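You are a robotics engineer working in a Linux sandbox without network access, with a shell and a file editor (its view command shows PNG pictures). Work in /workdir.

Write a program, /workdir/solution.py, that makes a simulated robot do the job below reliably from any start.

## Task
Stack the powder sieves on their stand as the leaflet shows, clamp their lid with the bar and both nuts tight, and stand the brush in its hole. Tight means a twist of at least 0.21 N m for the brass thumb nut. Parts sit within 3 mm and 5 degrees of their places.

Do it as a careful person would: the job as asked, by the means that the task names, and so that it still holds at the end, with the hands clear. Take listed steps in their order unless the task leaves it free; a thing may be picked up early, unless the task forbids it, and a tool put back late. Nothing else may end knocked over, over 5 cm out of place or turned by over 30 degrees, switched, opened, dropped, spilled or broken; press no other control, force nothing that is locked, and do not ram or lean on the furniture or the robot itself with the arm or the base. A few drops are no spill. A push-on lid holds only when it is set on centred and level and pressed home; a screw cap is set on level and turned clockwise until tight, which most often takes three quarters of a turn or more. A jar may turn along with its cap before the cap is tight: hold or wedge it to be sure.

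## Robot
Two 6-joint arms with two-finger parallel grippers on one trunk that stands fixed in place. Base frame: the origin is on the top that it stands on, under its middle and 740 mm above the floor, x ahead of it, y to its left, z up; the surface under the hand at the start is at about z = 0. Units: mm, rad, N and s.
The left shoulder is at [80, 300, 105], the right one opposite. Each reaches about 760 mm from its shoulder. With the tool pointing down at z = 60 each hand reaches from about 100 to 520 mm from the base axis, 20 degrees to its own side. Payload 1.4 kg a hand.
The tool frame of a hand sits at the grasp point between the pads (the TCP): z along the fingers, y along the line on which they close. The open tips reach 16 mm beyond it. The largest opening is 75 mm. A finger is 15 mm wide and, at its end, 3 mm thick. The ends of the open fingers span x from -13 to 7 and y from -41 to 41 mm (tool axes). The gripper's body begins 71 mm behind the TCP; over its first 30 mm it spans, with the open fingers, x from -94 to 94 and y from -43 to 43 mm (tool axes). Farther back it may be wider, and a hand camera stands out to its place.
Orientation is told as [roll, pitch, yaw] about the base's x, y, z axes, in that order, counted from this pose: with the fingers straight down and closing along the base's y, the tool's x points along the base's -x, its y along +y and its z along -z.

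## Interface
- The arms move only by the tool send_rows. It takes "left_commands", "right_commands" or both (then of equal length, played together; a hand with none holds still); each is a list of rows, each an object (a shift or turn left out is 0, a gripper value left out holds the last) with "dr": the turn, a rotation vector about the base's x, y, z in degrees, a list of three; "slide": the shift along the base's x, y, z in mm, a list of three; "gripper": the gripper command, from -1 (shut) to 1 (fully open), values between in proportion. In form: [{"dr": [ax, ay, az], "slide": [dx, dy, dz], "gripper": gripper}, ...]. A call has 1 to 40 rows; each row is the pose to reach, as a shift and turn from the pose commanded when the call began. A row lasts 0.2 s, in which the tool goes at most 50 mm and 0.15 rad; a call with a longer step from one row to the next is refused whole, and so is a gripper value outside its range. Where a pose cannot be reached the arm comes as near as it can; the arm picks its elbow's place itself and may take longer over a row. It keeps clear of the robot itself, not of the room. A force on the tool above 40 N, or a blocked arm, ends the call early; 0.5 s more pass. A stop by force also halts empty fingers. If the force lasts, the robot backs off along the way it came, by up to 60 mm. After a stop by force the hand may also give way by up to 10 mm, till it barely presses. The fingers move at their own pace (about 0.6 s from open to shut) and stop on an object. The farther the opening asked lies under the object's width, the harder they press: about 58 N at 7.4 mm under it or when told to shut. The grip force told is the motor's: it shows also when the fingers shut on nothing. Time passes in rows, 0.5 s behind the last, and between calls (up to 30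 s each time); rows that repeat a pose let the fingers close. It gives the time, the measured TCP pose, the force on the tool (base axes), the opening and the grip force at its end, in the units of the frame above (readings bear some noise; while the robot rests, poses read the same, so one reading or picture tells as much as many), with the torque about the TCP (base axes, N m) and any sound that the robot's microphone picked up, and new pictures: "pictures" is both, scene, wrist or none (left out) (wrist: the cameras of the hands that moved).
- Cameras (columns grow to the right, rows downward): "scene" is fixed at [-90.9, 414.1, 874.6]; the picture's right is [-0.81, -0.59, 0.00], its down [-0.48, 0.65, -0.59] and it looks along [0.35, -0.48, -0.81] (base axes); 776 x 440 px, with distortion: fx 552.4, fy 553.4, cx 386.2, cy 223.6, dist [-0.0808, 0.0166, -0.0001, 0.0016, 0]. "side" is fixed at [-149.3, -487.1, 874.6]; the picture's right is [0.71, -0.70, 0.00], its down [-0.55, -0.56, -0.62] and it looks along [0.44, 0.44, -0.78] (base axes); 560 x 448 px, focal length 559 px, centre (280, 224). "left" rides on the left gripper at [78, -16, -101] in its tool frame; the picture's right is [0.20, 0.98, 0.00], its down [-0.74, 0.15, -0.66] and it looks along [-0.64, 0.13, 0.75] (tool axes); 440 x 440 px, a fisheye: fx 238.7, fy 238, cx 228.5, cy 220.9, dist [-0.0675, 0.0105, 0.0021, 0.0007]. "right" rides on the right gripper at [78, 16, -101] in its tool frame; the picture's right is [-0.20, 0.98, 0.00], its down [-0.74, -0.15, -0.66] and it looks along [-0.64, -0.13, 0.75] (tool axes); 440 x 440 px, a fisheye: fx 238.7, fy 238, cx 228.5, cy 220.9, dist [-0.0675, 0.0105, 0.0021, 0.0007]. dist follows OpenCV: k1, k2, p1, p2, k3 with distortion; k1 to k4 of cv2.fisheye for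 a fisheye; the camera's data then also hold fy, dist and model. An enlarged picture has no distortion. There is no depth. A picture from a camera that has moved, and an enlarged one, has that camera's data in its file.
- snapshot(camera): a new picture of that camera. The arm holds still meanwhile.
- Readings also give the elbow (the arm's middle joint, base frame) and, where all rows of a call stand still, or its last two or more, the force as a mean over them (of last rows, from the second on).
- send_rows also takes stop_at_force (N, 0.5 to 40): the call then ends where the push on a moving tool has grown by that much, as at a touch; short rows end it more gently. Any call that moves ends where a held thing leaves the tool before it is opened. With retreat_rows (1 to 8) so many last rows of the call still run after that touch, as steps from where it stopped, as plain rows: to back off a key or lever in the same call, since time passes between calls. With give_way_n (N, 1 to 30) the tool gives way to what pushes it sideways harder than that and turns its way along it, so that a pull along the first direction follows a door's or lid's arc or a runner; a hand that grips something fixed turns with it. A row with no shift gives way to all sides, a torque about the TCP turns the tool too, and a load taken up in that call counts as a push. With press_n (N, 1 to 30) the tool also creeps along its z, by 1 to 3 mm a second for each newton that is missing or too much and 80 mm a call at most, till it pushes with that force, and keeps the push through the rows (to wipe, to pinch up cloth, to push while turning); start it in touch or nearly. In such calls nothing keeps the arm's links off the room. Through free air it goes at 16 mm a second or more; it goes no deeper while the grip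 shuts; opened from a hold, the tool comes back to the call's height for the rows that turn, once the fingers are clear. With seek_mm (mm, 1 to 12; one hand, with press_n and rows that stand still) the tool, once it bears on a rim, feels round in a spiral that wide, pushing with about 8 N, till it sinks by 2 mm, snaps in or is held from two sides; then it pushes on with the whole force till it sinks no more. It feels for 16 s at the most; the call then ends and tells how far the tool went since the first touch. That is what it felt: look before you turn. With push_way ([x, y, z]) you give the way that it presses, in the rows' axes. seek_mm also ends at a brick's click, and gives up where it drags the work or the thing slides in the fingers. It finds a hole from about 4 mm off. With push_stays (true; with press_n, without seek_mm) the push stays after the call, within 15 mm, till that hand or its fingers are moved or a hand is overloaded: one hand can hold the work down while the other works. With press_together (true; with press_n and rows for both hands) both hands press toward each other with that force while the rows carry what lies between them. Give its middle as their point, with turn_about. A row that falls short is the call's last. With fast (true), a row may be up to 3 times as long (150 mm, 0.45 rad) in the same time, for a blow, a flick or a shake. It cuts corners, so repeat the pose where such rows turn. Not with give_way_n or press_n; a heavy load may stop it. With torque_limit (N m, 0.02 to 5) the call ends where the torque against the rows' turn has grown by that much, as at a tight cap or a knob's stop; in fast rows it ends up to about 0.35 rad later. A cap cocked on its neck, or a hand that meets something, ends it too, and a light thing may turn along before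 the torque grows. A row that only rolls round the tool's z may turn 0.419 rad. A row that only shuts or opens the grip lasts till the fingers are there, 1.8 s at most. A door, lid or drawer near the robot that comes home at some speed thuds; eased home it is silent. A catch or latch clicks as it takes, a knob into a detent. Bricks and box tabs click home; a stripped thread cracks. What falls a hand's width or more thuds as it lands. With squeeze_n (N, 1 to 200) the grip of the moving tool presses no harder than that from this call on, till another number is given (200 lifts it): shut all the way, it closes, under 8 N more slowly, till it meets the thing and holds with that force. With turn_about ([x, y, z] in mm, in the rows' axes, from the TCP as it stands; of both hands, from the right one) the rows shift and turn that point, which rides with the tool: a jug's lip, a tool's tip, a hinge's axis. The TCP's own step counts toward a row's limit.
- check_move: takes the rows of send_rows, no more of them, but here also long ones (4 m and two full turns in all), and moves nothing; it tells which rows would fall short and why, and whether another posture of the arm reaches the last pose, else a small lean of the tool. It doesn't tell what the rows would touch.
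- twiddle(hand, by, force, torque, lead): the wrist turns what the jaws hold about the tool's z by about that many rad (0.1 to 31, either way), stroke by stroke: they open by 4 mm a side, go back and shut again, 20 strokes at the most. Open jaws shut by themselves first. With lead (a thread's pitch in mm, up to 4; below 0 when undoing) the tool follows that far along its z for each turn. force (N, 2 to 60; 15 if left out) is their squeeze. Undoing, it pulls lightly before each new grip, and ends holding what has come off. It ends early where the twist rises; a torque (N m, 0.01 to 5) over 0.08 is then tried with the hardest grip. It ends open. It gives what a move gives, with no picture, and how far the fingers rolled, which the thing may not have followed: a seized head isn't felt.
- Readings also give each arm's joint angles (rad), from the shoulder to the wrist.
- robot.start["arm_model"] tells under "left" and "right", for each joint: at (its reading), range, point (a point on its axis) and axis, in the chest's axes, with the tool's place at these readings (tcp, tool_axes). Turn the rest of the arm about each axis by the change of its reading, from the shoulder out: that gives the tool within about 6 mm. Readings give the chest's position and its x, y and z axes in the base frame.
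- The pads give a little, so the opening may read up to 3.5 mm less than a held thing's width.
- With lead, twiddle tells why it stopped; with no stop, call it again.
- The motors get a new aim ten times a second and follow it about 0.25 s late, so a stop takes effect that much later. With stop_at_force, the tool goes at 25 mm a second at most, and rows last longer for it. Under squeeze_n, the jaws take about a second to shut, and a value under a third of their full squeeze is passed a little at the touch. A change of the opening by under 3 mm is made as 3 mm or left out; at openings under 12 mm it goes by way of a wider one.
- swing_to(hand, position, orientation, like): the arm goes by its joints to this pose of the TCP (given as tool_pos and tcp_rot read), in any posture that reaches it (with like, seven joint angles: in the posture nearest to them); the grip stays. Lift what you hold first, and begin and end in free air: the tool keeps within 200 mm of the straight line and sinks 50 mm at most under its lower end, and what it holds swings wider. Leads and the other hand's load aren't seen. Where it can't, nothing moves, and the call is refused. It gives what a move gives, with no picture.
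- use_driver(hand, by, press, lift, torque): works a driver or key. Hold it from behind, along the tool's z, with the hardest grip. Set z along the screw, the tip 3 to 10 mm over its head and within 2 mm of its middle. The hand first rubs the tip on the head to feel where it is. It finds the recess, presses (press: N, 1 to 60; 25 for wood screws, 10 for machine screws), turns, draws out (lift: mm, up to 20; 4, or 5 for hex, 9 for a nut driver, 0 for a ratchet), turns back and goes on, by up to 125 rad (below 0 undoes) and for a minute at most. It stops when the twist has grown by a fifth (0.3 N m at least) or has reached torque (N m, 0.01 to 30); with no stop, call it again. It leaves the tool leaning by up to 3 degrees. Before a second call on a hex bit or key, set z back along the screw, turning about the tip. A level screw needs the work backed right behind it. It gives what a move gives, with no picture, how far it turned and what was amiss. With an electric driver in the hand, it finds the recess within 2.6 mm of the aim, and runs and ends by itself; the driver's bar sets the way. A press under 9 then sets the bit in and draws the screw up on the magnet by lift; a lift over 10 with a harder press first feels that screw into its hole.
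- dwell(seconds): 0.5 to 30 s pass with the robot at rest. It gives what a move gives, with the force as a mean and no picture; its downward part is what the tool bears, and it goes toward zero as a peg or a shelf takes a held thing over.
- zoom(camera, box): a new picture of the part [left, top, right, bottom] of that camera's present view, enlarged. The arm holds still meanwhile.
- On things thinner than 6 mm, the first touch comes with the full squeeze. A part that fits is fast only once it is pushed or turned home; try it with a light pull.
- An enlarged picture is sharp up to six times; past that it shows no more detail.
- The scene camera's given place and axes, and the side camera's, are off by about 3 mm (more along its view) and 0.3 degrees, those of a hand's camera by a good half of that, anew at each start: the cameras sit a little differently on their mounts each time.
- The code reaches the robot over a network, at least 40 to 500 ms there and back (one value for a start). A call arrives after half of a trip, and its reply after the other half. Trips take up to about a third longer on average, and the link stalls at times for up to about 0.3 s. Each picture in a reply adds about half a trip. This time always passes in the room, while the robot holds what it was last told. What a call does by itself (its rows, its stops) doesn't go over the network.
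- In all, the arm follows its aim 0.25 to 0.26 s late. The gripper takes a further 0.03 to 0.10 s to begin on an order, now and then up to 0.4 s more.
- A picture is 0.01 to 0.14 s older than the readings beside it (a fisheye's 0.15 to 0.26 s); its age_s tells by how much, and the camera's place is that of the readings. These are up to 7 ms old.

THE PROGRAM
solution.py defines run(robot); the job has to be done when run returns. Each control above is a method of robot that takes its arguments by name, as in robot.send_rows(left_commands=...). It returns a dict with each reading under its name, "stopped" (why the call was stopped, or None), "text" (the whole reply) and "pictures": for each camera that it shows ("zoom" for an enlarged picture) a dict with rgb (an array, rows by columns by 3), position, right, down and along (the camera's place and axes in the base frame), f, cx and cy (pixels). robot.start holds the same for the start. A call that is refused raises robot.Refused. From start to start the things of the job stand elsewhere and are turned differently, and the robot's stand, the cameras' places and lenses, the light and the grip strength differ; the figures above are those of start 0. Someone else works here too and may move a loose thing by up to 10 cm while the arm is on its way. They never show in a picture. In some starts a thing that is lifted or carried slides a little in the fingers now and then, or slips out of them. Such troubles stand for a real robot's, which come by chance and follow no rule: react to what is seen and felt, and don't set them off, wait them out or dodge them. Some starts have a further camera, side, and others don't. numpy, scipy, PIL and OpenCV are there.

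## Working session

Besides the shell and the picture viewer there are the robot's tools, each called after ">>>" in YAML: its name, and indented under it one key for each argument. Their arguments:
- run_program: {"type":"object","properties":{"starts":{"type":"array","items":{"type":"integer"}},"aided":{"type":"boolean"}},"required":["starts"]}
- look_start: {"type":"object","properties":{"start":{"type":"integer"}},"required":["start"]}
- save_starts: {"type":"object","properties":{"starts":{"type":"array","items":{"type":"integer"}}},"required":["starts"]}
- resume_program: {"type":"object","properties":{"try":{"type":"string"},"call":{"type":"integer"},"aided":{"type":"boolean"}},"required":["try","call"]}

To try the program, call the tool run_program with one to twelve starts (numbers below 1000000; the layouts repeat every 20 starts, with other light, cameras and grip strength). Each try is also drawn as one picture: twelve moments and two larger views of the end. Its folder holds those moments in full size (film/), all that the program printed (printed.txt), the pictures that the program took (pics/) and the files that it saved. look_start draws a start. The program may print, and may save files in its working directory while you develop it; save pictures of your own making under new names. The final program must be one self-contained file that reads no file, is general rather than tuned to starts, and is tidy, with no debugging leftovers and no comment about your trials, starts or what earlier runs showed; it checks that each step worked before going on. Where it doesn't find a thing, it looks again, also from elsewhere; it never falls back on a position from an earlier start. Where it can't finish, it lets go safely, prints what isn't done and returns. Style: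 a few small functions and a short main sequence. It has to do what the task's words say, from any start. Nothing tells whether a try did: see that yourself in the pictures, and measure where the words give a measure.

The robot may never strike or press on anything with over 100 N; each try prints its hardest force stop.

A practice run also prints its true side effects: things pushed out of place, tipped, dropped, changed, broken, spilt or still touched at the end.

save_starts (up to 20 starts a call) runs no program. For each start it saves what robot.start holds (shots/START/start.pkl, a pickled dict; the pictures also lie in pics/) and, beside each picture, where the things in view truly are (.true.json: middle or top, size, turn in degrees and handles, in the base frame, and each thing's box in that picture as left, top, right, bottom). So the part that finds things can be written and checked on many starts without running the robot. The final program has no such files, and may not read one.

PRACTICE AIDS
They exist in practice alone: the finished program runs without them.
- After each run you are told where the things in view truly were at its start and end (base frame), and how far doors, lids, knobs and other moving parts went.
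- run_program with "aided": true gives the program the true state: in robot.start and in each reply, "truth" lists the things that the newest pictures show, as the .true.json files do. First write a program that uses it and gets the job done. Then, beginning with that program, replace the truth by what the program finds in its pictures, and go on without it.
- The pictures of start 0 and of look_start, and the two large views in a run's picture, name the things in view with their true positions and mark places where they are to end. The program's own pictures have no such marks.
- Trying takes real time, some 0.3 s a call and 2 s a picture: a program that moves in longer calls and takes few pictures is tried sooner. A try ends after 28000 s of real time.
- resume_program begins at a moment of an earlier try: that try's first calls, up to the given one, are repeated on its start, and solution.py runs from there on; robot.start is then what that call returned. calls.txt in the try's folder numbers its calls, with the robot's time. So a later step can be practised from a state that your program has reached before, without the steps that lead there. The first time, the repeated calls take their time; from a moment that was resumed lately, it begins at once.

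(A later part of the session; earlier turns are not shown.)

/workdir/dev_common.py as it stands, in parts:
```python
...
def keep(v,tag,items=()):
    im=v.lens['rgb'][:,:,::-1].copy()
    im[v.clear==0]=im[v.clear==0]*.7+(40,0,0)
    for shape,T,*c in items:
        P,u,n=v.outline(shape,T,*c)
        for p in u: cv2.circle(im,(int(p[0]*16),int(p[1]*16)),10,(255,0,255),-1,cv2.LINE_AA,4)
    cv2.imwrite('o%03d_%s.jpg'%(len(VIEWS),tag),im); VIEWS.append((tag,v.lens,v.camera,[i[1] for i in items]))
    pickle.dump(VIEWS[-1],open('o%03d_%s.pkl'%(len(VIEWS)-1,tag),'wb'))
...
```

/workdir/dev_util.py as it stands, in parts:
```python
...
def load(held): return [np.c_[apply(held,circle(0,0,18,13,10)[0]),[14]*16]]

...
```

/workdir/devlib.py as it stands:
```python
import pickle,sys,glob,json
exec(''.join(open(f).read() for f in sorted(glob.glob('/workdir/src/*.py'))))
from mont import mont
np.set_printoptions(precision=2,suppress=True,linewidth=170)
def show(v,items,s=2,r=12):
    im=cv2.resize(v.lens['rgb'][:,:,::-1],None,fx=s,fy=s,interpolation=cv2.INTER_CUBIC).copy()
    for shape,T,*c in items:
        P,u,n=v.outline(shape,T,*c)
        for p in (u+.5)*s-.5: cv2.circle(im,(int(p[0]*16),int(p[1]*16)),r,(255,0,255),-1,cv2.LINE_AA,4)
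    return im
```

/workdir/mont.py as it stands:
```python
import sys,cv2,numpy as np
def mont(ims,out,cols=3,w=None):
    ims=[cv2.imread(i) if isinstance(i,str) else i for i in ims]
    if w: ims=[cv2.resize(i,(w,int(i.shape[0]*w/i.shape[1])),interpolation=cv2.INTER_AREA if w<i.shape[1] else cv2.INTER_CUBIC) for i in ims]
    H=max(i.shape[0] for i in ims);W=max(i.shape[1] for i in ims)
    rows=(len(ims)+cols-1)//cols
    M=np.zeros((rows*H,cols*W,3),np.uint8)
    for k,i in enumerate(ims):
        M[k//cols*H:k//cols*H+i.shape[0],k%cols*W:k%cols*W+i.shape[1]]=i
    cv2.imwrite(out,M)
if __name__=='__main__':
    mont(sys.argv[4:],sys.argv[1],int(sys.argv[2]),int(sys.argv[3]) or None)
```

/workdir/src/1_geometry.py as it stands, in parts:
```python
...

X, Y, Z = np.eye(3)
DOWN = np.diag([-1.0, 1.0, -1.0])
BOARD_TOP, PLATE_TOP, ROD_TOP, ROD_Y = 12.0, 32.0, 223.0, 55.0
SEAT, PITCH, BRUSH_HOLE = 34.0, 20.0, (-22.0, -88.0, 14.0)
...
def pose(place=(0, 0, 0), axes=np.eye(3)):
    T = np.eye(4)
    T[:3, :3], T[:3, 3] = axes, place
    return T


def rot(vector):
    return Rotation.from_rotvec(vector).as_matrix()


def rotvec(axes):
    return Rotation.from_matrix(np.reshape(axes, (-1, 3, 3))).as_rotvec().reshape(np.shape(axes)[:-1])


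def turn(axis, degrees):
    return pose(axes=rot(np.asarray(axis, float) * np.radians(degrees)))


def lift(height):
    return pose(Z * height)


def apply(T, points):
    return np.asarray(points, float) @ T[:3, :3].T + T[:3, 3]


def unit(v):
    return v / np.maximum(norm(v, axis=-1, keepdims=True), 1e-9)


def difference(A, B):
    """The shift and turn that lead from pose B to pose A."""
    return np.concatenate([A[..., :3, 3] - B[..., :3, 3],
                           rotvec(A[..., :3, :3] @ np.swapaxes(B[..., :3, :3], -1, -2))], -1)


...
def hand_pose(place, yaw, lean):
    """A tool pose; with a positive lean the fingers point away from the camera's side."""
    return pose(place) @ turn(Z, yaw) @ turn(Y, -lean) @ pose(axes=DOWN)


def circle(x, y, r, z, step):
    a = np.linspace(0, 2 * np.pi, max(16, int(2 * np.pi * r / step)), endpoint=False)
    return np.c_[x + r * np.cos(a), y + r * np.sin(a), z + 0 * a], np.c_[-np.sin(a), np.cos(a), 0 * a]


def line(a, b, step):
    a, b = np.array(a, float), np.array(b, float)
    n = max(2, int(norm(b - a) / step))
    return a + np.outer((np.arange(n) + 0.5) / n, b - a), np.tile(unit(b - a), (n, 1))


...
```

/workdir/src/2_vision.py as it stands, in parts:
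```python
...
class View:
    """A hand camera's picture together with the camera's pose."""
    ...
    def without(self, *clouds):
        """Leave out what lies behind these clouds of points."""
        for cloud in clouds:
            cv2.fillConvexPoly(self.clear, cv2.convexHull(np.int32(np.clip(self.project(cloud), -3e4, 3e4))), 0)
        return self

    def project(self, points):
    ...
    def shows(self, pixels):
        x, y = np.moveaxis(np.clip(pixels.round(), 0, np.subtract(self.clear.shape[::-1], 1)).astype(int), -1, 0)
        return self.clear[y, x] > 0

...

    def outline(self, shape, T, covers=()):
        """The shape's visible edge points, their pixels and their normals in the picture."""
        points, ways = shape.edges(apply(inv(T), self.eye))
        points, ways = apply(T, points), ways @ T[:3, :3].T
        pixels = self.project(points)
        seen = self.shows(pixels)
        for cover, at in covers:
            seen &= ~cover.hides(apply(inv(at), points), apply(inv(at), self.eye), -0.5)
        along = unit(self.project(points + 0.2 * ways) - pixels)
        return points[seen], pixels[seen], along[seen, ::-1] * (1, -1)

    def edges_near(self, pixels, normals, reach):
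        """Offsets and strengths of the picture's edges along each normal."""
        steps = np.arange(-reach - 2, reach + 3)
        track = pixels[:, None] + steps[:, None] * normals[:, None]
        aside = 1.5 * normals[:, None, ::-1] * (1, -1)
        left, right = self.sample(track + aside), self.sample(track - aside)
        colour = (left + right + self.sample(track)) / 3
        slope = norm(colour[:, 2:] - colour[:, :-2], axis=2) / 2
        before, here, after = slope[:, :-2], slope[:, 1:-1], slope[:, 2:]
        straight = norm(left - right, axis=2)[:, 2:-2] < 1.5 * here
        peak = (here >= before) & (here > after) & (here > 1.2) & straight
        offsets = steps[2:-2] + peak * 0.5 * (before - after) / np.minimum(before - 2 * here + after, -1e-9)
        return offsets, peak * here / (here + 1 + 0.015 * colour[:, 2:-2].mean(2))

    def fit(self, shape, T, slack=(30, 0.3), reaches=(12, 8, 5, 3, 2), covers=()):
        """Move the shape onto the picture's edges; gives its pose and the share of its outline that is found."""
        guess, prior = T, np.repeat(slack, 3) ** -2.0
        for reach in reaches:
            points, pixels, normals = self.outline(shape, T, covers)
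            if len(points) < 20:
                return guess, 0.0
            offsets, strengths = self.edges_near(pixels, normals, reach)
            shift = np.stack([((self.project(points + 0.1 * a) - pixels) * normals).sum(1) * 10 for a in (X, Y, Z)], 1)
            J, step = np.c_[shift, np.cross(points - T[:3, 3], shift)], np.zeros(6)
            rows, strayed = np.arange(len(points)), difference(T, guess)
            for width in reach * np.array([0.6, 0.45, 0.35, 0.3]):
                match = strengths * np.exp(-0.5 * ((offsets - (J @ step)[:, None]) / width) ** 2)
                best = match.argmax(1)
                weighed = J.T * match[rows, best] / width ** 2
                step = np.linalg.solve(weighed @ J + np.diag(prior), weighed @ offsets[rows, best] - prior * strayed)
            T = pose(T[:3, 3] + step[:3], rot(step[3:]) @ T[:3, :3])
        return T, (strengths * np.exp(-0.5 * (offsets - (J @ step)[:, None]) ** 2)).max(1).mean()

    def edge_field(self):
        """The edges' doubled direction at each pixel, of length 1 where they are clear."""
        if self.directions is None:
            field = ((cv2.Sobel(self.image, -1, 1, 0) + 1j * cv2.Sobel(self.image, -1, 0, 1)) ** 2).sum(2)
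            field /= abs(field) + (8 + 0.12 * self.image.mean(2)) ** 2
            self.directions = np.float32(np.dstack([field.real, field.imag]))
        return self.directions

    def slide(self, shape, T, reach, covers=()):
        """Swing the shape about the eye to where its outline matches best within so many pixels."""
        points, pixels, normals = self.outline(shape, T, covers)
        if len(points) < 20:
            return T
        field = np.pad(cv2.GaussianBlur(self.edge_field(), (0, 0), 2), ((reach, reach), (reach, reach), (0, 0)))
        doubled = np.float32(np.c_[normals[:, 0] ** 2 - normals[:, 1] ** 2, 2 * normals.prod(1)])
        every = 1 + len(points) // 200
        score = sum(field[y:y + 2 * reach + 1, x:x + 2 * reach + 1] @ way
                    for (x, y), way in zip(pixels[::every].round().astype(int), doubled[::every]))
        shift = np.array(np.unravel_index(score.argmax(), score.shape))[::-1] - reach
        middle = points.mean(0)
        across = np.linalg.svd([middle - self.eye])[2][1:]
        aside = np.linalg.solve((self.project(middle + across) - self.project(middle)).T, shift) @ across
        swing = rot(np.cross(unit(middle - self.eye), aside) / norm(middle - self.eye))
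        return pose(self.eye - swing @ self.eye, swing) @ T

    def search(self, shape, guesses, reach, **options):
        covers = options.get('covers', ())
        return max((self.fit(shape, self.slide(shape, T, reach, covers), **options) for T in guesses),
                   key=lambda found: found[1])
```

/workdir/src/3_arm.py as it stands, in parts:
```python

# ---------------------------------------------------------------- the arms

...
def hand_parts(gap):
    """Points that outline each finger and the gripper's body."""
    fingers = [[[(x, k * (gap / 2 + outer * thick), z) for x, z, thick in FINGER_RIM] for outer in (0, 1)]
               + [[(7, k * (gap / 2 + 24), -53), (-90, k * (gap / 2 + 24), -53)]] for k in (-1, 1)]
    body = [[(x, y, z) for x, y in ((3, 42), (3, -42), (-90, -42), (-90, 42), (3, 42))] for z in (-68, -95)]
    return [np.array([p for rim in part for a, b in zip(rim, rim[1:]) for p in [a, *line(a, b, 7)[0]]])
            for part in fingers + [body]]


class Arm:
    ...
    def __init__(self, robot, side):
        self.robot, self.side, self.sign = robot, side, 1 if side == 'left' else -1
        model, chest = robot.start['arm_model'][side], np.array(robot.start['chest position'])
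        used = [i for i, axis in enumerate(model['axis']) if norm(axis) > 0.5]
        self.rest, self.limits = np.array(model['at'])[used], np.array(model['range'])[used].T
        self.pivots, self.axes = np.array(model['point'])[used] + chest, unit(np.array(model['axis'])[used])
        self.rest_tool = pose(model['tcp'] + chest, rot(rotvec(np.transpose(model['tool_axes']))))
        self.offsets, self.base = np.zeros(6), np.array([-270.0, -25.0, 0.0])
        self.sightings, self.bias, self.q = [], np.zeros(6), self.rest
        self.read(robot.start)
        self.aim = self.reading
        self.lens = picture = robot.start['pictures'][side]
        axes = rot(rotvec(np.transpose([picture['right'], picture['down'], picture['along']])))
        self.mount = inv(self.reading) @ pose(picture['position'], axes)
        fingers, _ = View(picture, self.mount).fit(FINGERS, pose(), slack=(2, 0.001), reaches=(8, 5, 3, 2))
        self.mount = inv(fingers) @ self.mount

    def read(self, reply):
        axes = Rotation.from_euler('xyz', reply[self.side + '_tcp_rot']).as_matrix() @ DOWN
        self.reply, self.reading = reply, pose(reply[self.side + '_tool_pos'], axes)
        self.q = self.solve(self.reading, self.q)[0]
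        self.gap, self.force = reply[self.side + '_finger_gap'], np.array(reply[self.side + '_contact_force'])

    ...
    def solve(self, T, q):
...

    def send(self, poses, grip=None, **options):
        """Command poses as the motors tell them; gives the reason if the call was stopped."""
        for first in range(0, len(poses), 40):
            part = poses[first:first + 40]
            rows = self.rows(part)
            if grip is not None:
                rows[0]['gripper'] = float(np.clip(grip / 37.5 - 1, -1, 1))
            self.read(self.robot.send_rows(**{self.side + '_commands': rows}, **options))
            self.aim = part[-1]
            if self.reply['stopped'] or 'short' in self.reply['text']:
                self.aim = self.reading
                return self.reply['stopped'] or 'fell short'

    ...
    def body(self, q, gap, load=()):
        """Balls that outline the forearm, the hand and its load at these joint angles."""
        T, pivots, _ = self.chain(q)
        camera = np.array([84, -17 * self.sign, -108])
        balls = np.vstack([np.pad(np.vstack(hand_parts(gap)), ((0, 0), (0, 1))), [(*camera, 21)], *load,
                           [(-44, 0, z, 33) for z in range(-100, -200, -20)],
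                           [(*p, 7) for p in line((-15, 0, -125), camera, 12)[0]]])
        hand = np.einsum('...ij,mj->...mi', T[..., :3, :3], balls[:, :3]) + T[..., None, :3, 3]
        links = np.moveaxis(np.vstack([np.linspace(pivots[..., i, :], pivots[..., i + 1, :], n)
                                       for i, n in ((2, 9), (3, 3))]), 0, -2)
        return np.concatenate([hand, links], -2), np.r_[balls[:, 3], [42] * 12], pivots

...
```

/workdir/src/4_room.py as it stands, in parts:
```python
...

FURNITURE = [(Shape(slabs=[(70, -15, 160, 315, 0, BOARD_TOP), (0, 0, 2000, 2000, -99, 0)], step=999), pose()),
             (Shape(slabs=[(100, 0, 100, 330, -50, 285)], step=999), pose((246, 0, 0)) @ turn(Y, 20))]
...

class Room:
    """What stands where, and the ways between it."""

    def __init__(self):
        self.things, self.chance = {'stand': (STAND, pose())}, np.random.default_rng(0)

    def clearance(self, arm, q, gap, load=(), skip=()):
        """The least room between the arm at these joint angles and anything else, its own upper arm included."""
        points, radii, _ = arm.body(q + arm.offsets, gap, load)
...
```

View /tmp/m.png

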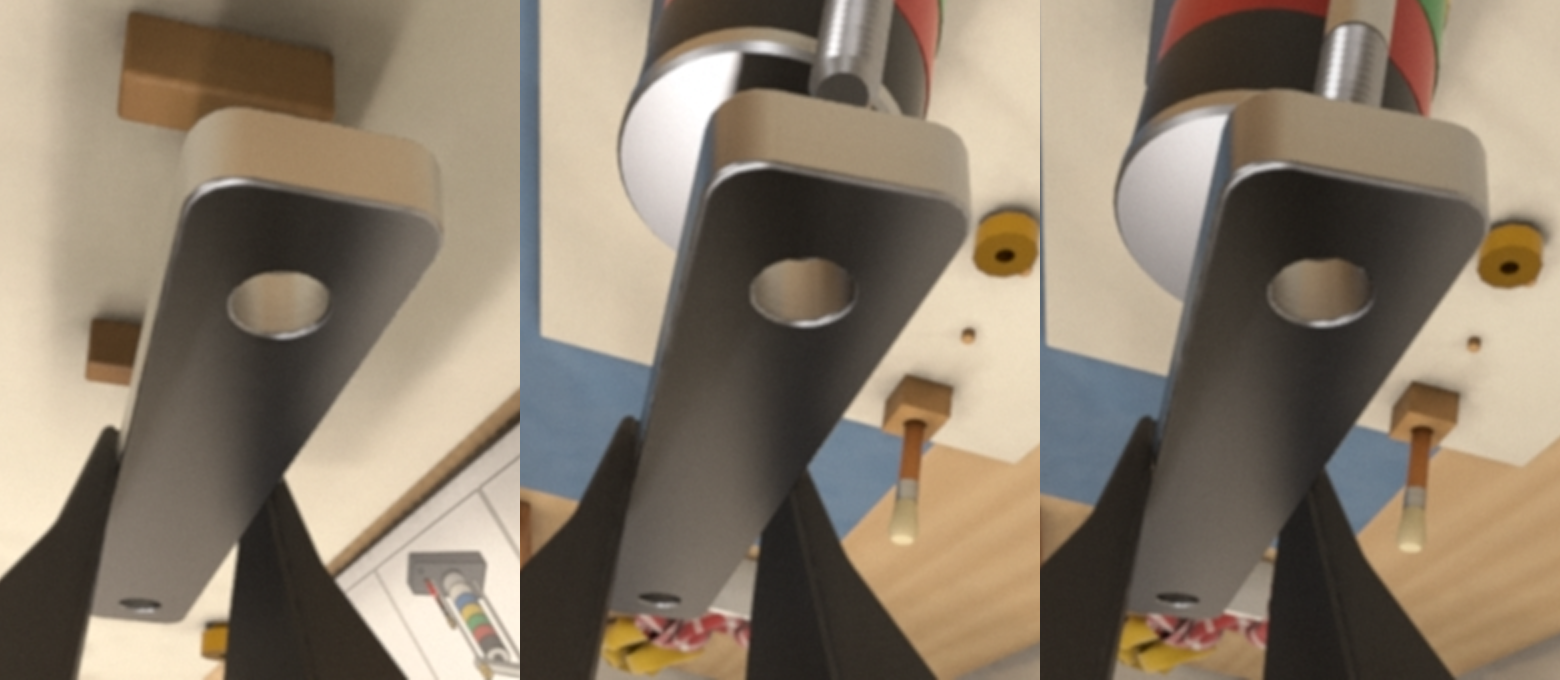

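```bash
cd /workdir && cp -r src src_old && python3 - <<'E'
s=open('src/1_geometry.py').read()
head=s[:s.index('def circle(')]
new='''def path(corners, step):
    """Evenly spaced points along a line through the corners, and its direction at each."""
    corners = np.array(corners, float)
    lengths = np.r_[0, np.cumsum(norm(np.diff(corners, axis=0), axis=1))]
    at = np.linspace(0, lengths[-1], 2 * max(len(corners) // 4 + 2, int(lengths[-1] / step)) + 1)
    points = np.stack([np.interp(at, lengths, c) for c in corners.T], 1)
    return points[1::2], unit(points[2::2] - points[:-2:2])


def bearings(degrees):
    return np.c_[np.cos(np.radians(degrees)), np.sin(np.radians(degrees))]


def rim(x, y, a, b, r, z):
    """The outline of a level rectangle with half sizes a and b and corners of radius r."""
    ways = bearings((np.arange(65) + 0.5) * 360 / 64)
    return np.c_[(x, y) + np.sign(ways) * (a - r, b - r) + r * ways, [z] * 65]


def ring(r, z, x=0, y=0):
    return rim(x, y, r, r, r, z)


def drum(r, foot, top, x=0, y=0):
    return x, y, r, r, r, foot, top


class Shape:
    """Upright prisms (x, y, half sizes, corner radius, foot, top) and the lines that show on them."""

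    def __init__(self, solids, lines=None, marks=(), step=2.0):
        self.solids, self.step = solids, step
        lines = [rim(*solid[:5], z) for solid in solids for z in solid[5:]] if lines is None else lines
        self.lines = [path(corners, step) for corners in [*lines, *marks]]
        self.points = np.vstack([points for points, _ in self.lines])

    def box(self, T, margin):
        return apply(T, list(product(*zip(self.points.min(0) - margin, self.points.max(0) + margin))))

    def edges(self, eye):
        """Points and directions of the edges that show from the eye."""
        parts = list(self.lines)
        for x, y, a, b, r, foot, top in self.solids:
            if abs(eye[0] - x) > a + 5 or abs(eye[1] - y) > b + 5:
                corners = rim(x, y, a, b, r, foot)
                aside = np.angle((corners - eye) @ (1, 1j, 0) / complex(x - eye[0], y - eye[1]))
                parts += [path([p, p + Z * (top - foot)], self.step) for p in corners[[aside.argmin(), aside.argmax()]]]
        points, ways = map(np.vstack, zip(*parts))
        seen = ~self.hides(points, eye)
        return points[seen], ways[seen]

    def hides(self, points, eye, skin=0.35):
        faces = np.vstack([np.pad(bearings(np.arange(0, 180, 15)), ((0, 0), (0, 1))), Z])
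        rates, hidden = (eye - points) @ faces.T + 1e-9, np.zeros(len(points), bool)
        for x, y, a, b, r, foot, top in self.solids:
            half = np.r_[abs(faces[:-1]) @ (a - r, b - r, 0) + r, (top - foot) / 2] - skin
            middle, spread = ((x, y, (foot + top) / 2) - points) @ faces.T / rates, half / abs(rates)
            hidden |= np.maximum((middle - spread).max(1), 0) < np.minimum((middle + spread).min(1), 1)
        return hidden

    def distance(self, points):
        def outside(u, v):
            return np.where((u > 0) & (v > 0), np.hypot(u, v), np.maximum(u, v))

        u, v, z = np.moveaxis(points, -1, 0)
        return np.min([outside(outside(abs(u - x) - a + r, abs(v - y) - b + r) - r, np.maximum(foot - z, z - top))
                       for x, y, a, b, r, foot, top in self.solids], 0)


def stand_shape(top=40):
    """The stand with a stack of this height on its seat."""
    rods = [drum(3.9, PLATE_TOP, ROD_TOP - 1.2, y=y) for y in (-ROD_Y, ROD_Y)]
    return Shape([(0, -15, 45, 95, 4, BOARD_TOP, PLATE_TOP), drum(28, PLATE_TOP, top), *rods],
                 marks=[ring(25, top), ring(6.3, PLATE_TOP, *BRUSH_HOLE[:2])], step=3)


STAND = stand_shape()
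SIEVE = Shape([drum(28, 6, 26)], marks=[ring(25, 26)])
LID = Shape([drum(28, 6, 9.6), drum(10, 10, 25)], [ring(28, 6), ring(28, 9.6), ring(10, 25)])
NUT = Shape([drum(13.7, 4, 16)], marks=[ring(4.3, 16)], step=1)
BAR = Shape([(0, 0, 12, 70, 4, 0, 8)], marks=[ring(5, 8, y=y) for y in (-ROD_Y, ROD_Y)], step=1.5)
BRUSH = Shape([drum(5.4, 0, 61), drum(5.7, 61, 72)], step=1.5)
FINGERS = Shape([], [np.array(ends) * (1, k, 1) for k in (-1, 1) for ends in (
    [(-8.8, 37.5, 12), (-37.3, 37.5, -28)], [(-3, 37.5, 14.8), (5, 37.5, 14.8)],
    [(7, 40.3, 12), (7, 42.25, -4)], [(7, 43.55, -10), (7, 57.6, -45)])], step=1)
'''
open('src/1_geometry.py','w').write(head+new)

s=open('src/2_vision.py').read()
a=s.index('    def outline(');b=s.index('    def edges_near(')
s=s[:a]+'''    def outline(self, shape, T):
        """The shape's visible edge points, with their pixels, normals and weights in the picture."""
        points, ways = shape.edges(apply(inv(T), self.eye))
        points, ways = apply(T, points), ways @ T[:3, :3].T
        pixels = self.project(points)
        seen, along = self.shows(pixels), unit(self.project(points + 0.2 * ways) - pixels)
        weights = norm(np.cross(ways, unit(points - self.eye)), axis=1)[seen]
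        return points[seen], pixels[seen], along[seen, ::-1] * (1, -1), weights / max(weights.sum(), 1)

'''+s[b:]
a=s.index('    def fit(');b=s.index('    def edge_field(')
s=s[:a]+'''    def fit(self, shape, T, slack, frame=None, start=None, reaches=(12, 8, 5, 3, 2, 2)):
        """Move the shape onto the picture's edges; gives its pose and the share of its outline that is found.

        The slack tells how far it is likely to be shifted along, and turned about, the axes of the frame.
        """
        frame, prior = T if frame is None else frame, np.array(slack, float) ** -2
        rest = inv(frame) @ T
        x = np.zeros(6) if start is None else difference(inv(frame) @ start @ inv(rest), pose())
        for reach in reaches:
            points, pixels, normals, weights = self.outline(shape, frame @ moved(x) @ rest)
            if len(points) < 20:
                return T, 0.0
            offsets, strengths = self.edges_near(pixels, normals, reach)
            shift = np.stack([((self.project(points + 0.1 * a) - pixels) * normals).sum(1) * 10
                              for a in frame[:3, :3].T], 1)
            J, step = np.c_[shift, np.cross(apply(inv(frame), points) - x[:3], shift)], np.zeros(6)
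            rows = np.arange(len(points))
            for width in reach * np.array([0.6, 0.45, 0.35, 0.3]):
                match = strengths * np.exp(-0.5 * ((offsets - (J @ step)[:, None]) / width) ** 2)
                best = match.argmax(1)
                weighed = 60 * J.T * weights * match[rows, best] / width ** 2
                step = np.linalg.solve(weighed @ J + np.diag(prior), weighed @ offsets[rows, best] - prior * x)
            x = x + step
        found = (strengths * np.exp(-0.5 * (offsets - (J @ step)[:, None]) ** 2)).max(1) @ weights
        return frame @ moved(x) @ rest, found - 0.004 * prior @ x ** 2

'''+'''    def edge_field(self):
        """The edges' doubled direction at each pixel, of length 1 where they are clear."""
        if self.directions is None:
            field = ((cv2.Sobel(self.image, -1, 1, 0) + 1j * cv2.Sobel(self.image, -1, 0, 1)) ** 2).sum(2)
            field *= self.clear / (abs(field) + (8 + 0.12 * self.image.mean(2)) ** 2)
            self.directions = cv2.GaussianBlur(np.float32(np.dstack([field.real, field.imag])), (0, 0), 1.5)
        return self.directions

    def slide(self, shape, T, reach):
        """Swing the shape about the eye, by so many millimetres at most, to where its outline matches best."""
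        points, pixels, normals, weights = self.outline(shape, T)
        if len(points) < 20:
            return T
        middle = points.mean(0)
        reach = min(80, int(reach * self.lens['f'] / norm(middle - self.eye)))
        field = np.pad(self.edge_field(), ((reach, reach), (reach, reach), (0, 0)))
        doubled = np.float32(np.c_[normals[:, 0] ** 2 - normals[:, 1] ** 2, 2 * normals.prod(1)] * weights[:, None])
        every = 1 + len(points) // 150
        score = sum(field[y:y + 2 * reach + 1, x:x + 2 * reach + 1] @ way
                    for (x, y), way in zip(pixels[::every].round().astype(int), doubled[::every]))
        shift = np.array(np.unravel_index(score.argmax(), score.shape))[::-1] - reach
        across = np.linalg.svd([middle - self.eye])[2][1:]
        aside = np.linalg.solve((self.project(middle + across) - self.project(middle)).T, shift) @ across
        swing = rot(np.cross(unit(middle - self.eye), aside) / norm(middle - self.eye))
        return pose(self.eye - swing @ self.eye, swing) @ T

    def search(self, shape, T, slack, frame=None, tries=8):
        """The best of several fits that start from different poses within the slack."""
        frame = T if frame is None else frame
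        starts = [frame @ moved(x) @ inv(frame) @ T for x in CHANCE.normal(0, 0.8, (tries, 6)) * slack]
        starts = [T] + [self.slide(shape, start, 2 * max(slack)) for start in [T, *starts]]
        return max((self.fit(shape, T, slack, frame, start) for start in starts), key=lambda found: found[1])


'''
rest=s[s.index('# ---------------------------------------------------------------- the arms'):] if 'the arms' in s else ''
open('src/2_vision.py','w').write(s.rstrip('\n')+'\n')
g=open('src/1_geometry.py').read()
g=g.replace('''def lift(height):''','''def moved(x):
    return pose(x[:3], rot(x[3:]))


def lift(height):''').replace("X, Y, Z = np.eye(3)\n","X, Y, Z = np.eye(3)\nCHANCE = np.random.default_rng(0)\n")
open('src/1_geometry.py','w').write(g)
s=open('src/3_arm.py').read()
s=s.replace("*line(a, b, 7)[0]","*path([a, b], 7)[0]").replace("line((-15, 0, -125), camera, 12)[0]","path([(-15, 0, -125), camera], 12)[0]")
s=s.replace("slack=(2, 0.001), reaches=(8, 5, 3, 2))","np.repeat([3, 0.001], 3), reaches=(8, 5, 3, 2))")
s=s.replace("**options)\n\n\n    def settle","**options)\n\n    def settle")
open('src/3_arm.py','w').write(s)
s=open('src/4_room.py').read()
a=s.index('FURNITURE');b=s.index('class Room')
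s=s[:a]+'''FURNITURE = [(Shape([(70, -15, 160, 315, 0, 0, BOARD_TOP), (0, 0, 2000, 2000, 0, -99, 0)], step=999), pose()),
             (Shape([(100, 0, 100, 330, 0, -50, 285)], step=999), pose((246, 0, 0)) @ turn(Y, 20))]
MOUNTS = Shape([drum(50, 0, 50), drum(42, 0, 130, -8), drum(45, 0, 300, -50),
                drum(58, 0, 110, 60, 300), drum(58, 0, 110, 60, -300)])


'''+s[b:]
s=s.replace("self.things, self.chance = {'stand': (STAND, pose())}, np.random.default_rng(0)","self.things = {'stand': (STAND, pose())}").replace('self.chance','CHANCE')
open('src/4_room.py','w').write(s)
E
sed -i 's/P,u,n=v.outline(shape,T,\*c)/u=v.outline(shape,T)[1]/' devlib.py dev_common.py
head -5 src/3_arm.py; tail -5 src/2_vision.py
cat > /tmp/w/bar.py <<'E'
import sys,time; sys.path.insert(0,'/workdir')
from devlib import *
def vec(T): return np.r_[T[:3,3],np.degrees(rotvec(T[:3,:3]))]
S,ds,th=pickle.load(open('/workdir/runs/018_start2/state_lid.pkl','rb')); mount=ds[0]['mount']
ims=[]
for f in ['o013_bar','o015_bar','o017_bar']:
    tag,lens,cam,Ts=pickle.load(open('/workdir/runs/018_start2/%s.pkl'%f,'rb'))
    tool=cam@inv(mount); v=View(lens,cam).without(*(apply(tool,p) for p in hand_parts(23.3)))
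    G=hand_pose((0,0,5),-90,30)@pose((0,0,-10)); T0=tool@inv(G)
    t=time.time(); T,s=v.search(BAR,T0,(5,1,5,.02,.1,.02),tool); print(vec(inv(T0)@T),s,vec(inv(Ts[0])@T),time.time()-t)
    T,s=v.search(BAR,T0,(5,5,5,.1,.1,.1),tool); print(vec(inv(T0)@T),s,vec(inv(Ts[0])@T),time.time()-t)
    ims.append(show(v,[(BAR,T)])[200:880,100:620])
mont(ims,'/tmp/m.png',3)
E
python3 /tmp/w/bar.py
```

```text
# ---------------------------------------------------------------- the arms

FRICTION = np.array([1.5, 1.5, 2.5, 6, 8, 8]) * 1e-3
FINGER_RIM = [(7, 16, 3), (7, -6, 5), (7, -52, 24), (7, -66, 24), (-94, -66, 24), (-94, -55, 24), (-60, -42, 19),
        """The best of several fits that start from different poses within the slack."""
        frame = T if frame is None else frame
        starts = [frame @ moved(x) @ inv(frame) @ T for x in CHANCE.normal(0, 0.8, (tries, 6)) * slack]
        starts = [T] + [self.slide(shape, start, 2 * max(slack)) for start in [T, *starts]]
        return max((self.fit(shape, T, slack, frame, start) for start in starts), key=lambda found: found[1])
[ 0.17 -1.26  0.47  0.19  2.7  -0.23] 0.6743884529405838 [-1.14  2.41  2.02  0.57  7.56  0.16] 0.1259303092956543
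[ 0.08 -0.96  0.63  0.23  3.74 -0.15] 0.7052872608367503 [-1.22  2.71  2.19  0.61  8.59  0.24] 0.22816705703735352
[ 0.26 -1.29  0.42  0.24  1.82 -0.18] 0.6356576152226912 [-1.05  2.27  1.89  0.64  5.75  0.21] 0.10959672927856445
[ 0.26 -1.28  0.45  0.26  2.44 -0.14] 0.6568147615520025 [-1.05  2.28  1.91  0.65  6.37  0.26] 0.2081749439239502
[ 0.25 -1.3   0.45  0.26  1.87 -0.19] 0.6347215217143136 [-1.03  2.37  1.91  0.81  4.63  0.35] 0.1113896369934082
[ 0.25 -1.29  0.46  0.29  2.38 -0.16] 0.6530124499802514 [-1.03  2.38  1.91  0.83  5.15  0.38] 0.2118685245513916
```

View /tmp/m.png

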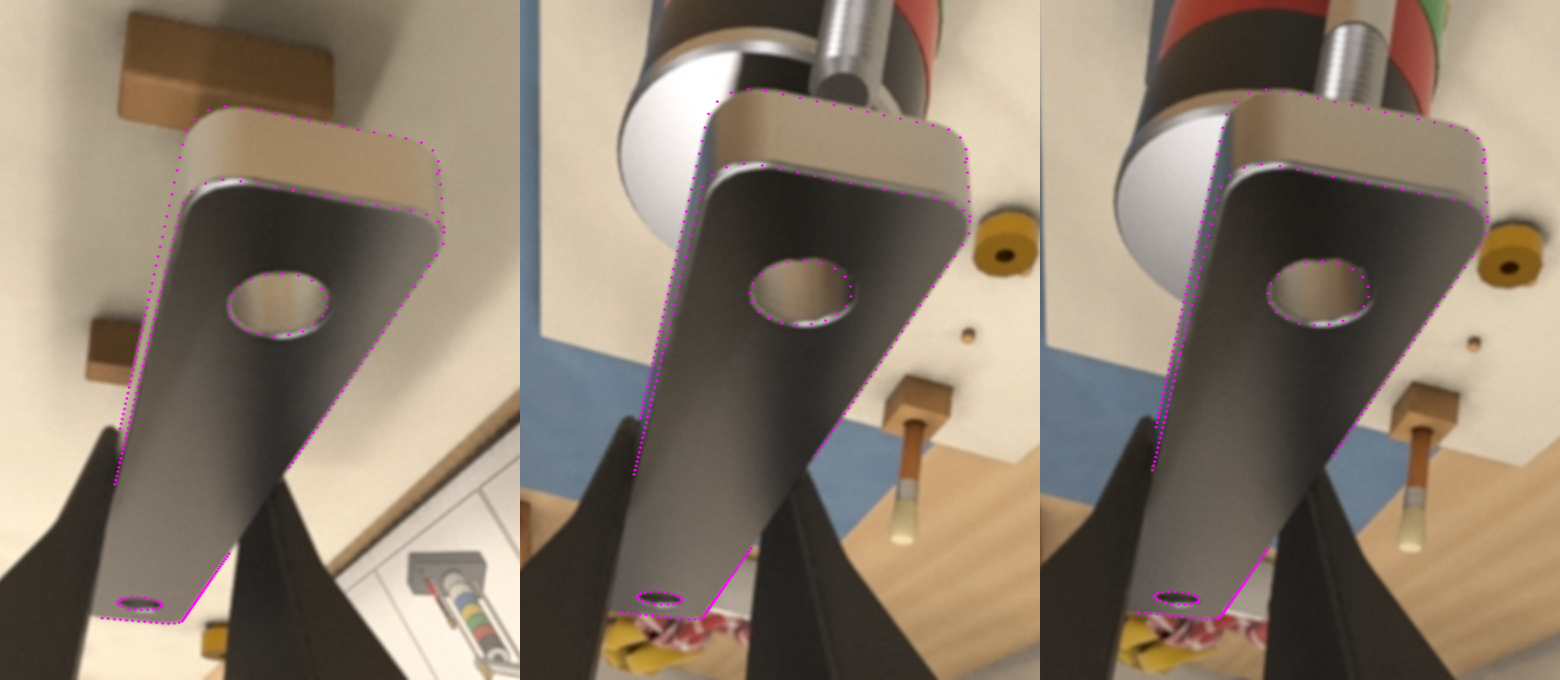

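```bash
cd /workdir && cat > /tmp/w/st.py <<'E'
import sys,time; sys.path.insert(0,'/workdir')
from devlib import *
def vec(T): return np.r_[T[:3,3],np.degrees(rotvec(T[:3,:3]))]
S,ds,th=pickle.load(open('/workdir/runs/018_start2/state_lid.pkl','rb')); mount=ds[0]['mount']
G=hand_pose((0,0,5),-90,30)@pose((0,0,-10)); held=inv(G)@pose((0.2,-1.3,.45))
rods=[drum(3.9,32,221.8,y=y) for y in(-55,55)]
sol=[(0,-15,45,95,4,12,32),drum(28,32,183.6),drum(10,184,199),*rods]
SH=Shape(sol,[rim(*sol[0][:5],z) for z in(12,32)]+[ring(28,z) for z in (32,180,183.6)]+[ring(10,199)]+[ring(r,z,y=y) for y in(-55,55) for r,z in((3.9,32),(3.9,199),(2.8,223))],step=3)
ims=[]
for f in ['o014_stand','o015_bar','o016_stand','o017_bar']:
    tag,lens,cam,Ts=pickle.load(open('/workdir/runs/018_start2/%s.pkl'%f,'rb'))
    tool=cam@inv(mount); v=View(lens,cam).without(*(apply(tool,p) for p in hand_parts(23.3)),apply(tool@held,BAR.points))
    if 'stand' in f:
        T,s=v.search(SH,pose(),(10,10,10,.04,.04,.04),lift(100)); print(vec(T),s,apply(T,(0,55,223)),apply(Ts[0],(0,55,223)),(inv(T)@tool@held)[:3,3])
        ims.append(show(v,[(SH,T)],3,14)[0:900,150:750])
    else: ims.append(show(v,[(SH,T)],3,14)[0:900,150:750])
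mont(ims,'/tmp/m.png',4,450)
E
python3 /tmp/w/st.py
```

```text
[ 0.07  0.03 -1.69  0.09 -0.18 -0.18] 0.6771511208266828 [ -0.46  54.67 221.4 ] [ -0.82  56.65 221.54] [ -1.71   0.08 241.96]
[ 1.01  0.93 -2.07  0.41 -0.15  0.01] 0.6880992465240771 [  0.42  54.33 221.32] [ -0.37  59.01 221.02] [ -1.6    6.04 232.74]
```

View /tmp/m.png

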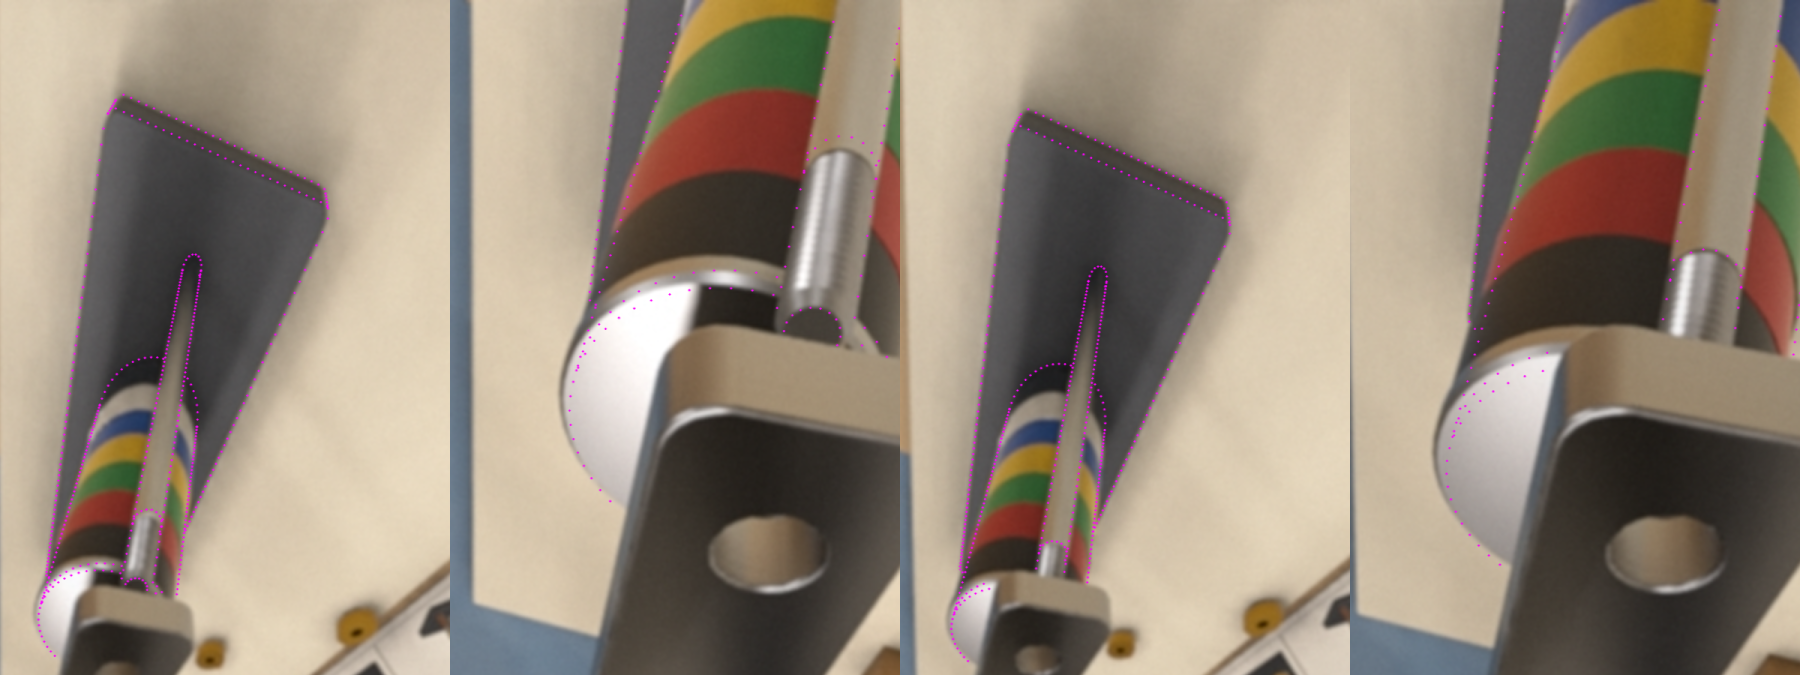

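```bash
cd /workdir && python3 - <<'E'
g=open('src/1_geometry.py').read()
g=g.replace('''    """Upright prisms (x, y, half sizes, corner radius, foot, top) and the lines that show on them."""

    def __init__(self, solids, lines=None, marks=(), step=2.0):
        self.solids, self.step = solids, step
''','''    """Upright prisms (x, y, half sizes, corner radius, foot, top) and the lines that show on them.

    Blanks are prisms that take up room and hide things, but whose own edges are not looked for.
    """

    def __init__(self, solids, lines=None, marks=(), blanks=(), step=2.0):
        self.outlined, self.solids, self.step = solids, [*solids, *blanks], step
''').replace('''        for x, y, a, b, r, foot, top in self.solids:
            if abs(eye''','''        for x, y, a, b, r, foot, top in self.outlined:
            if abs(eye''')
open('src/1_geometry.py','w').write(g)
E
cat > dims.py <<'E'
from devlib import *
def vec(T): return np.r_[T[:3,3],np.degrees(rotvec(T[:3,:3]))]
def views(*pats):
    out=[]
    for f in sorted(sum([glob.glob('/workdir/runs/'+p) for p in pats],[])):
        tag,lens,cam,Ts=pickle.load(open(f,'rb')); out.append([View(lens,cam),Ts[0] if Ts else None])
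    return out
WIDE=(20,20,20,.2,.2,.2)
def tune(build,x0,vs,steps=(1,.5,.25,.1),slack=WIDE):
    x=np.array(x0,float)
    def score(x,upd=False):
        sh=build(*x); tot=0
        for v in vs:
            T,s=v[0].fit(sh,v[1],slack,reaches=(8,5,3,2) if upd else (4,2,2)); tot+=s
            if upd: v[1]=T
        return tot/len(vs)
    for st in steps:
        best=score(x,True)
        for rep in range(3):
            ch=False
            for i in range(len(x)):
                for d in (st,-st):
                    y=x.copy(); y[i]+=d; s=score(y)
                    if s>best+1e-4: best,x,ch=s,y,True; break
            if not ch: break
    print(x,'%.3f'%score(x,True)); return x
E
cat > /tmp/w/st.py <<'E'
import sys,time; sys.path.insert(0,'/workdir')
from dims import *
S,ds,th=pickle.load(open('/workdir/runs/018_start2/state_lid.pkl','rb')); mount=ds[0]['mount']
G=hand_pose((0,0,5),-90,30)@pose((0,0,-10)); T0=inv(G)@pose((0.2,-1.3,.45))
vs=views('018_start2/o01[357]_bar.pkl')
for v in vs:
    tool=v[0].camera@inv(mount); v[0].without(*(apply(tool,p) for p in hand_parts(23.3))); v[1]=v[0].search(BAR,tool@T0,(5,1,5,.02,.1,.02),tool)[0]
vs+=views('018_start2/o01[12]_bar.pkl','013_start2/o*bar.pkl')
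B=lambda a,b,r,z0,z1,h:Shape([(0,0,a,b,r,z0,z1)],marks=[ring(h,z1,y=y) for y in(-55,55)],step=1.5)
x=tune(B,[12,70,5,0,8,5],vs,(.5,.25,.1))
ims=[show(v[0],[(B(*x),v[1])],2,12)[200:880,100:620] for v in vs[1:2]]
vs=views('011_start2/o00[0-3]_stand.pkl','009_start2/o*stand.pkl','010_start2/o*stand.pkl'); print(len(vs)); vs=vs[:10]
def SH(a,b,c,zb,zt,r,th,tr,tz,ro,ri,sz):
    rods=[drum(r,32,221.8,y=y) for y in(-55,55)]; pl=(0,-15,a,b,c,zb,zt)
    return Shape([pl,drum(ro,32,sz),*rods],[rim(*pl[:5],z) for z in(zb,zt)]+[ring(ro,32),ring(ro,sz),ring(ri,sz),ring(6.3,32,-22,-88)]+[ring(rr,z,y=y) for y in(-55,55) for rr,z in((r,32),(r,th),(tr,tz))],step=2)
x=tune(SH,[45,95,4,12,32,3.9,201.5,2.8,223,28,25,40],vs,(.5,.25))
ims+=[show(v[0],[(SH(*x),v[1])],2,12) for v in vs[0:1]+vs[5:6]]
mont(ims,'/tmp/m.png',3)
E
time python3 /tmp/w/st.py
```

```text
[12.  70.4  4.8  0.5  7.9  4.9] 0.737
16
[ 45.    94.75   5.25  12.    32.75   3.9  200.75   1.05 222.75  28.5   24.5   39.5 ] 0.614
real	0m18.849s
user	0m18.891s
sys	0m0.084s
```

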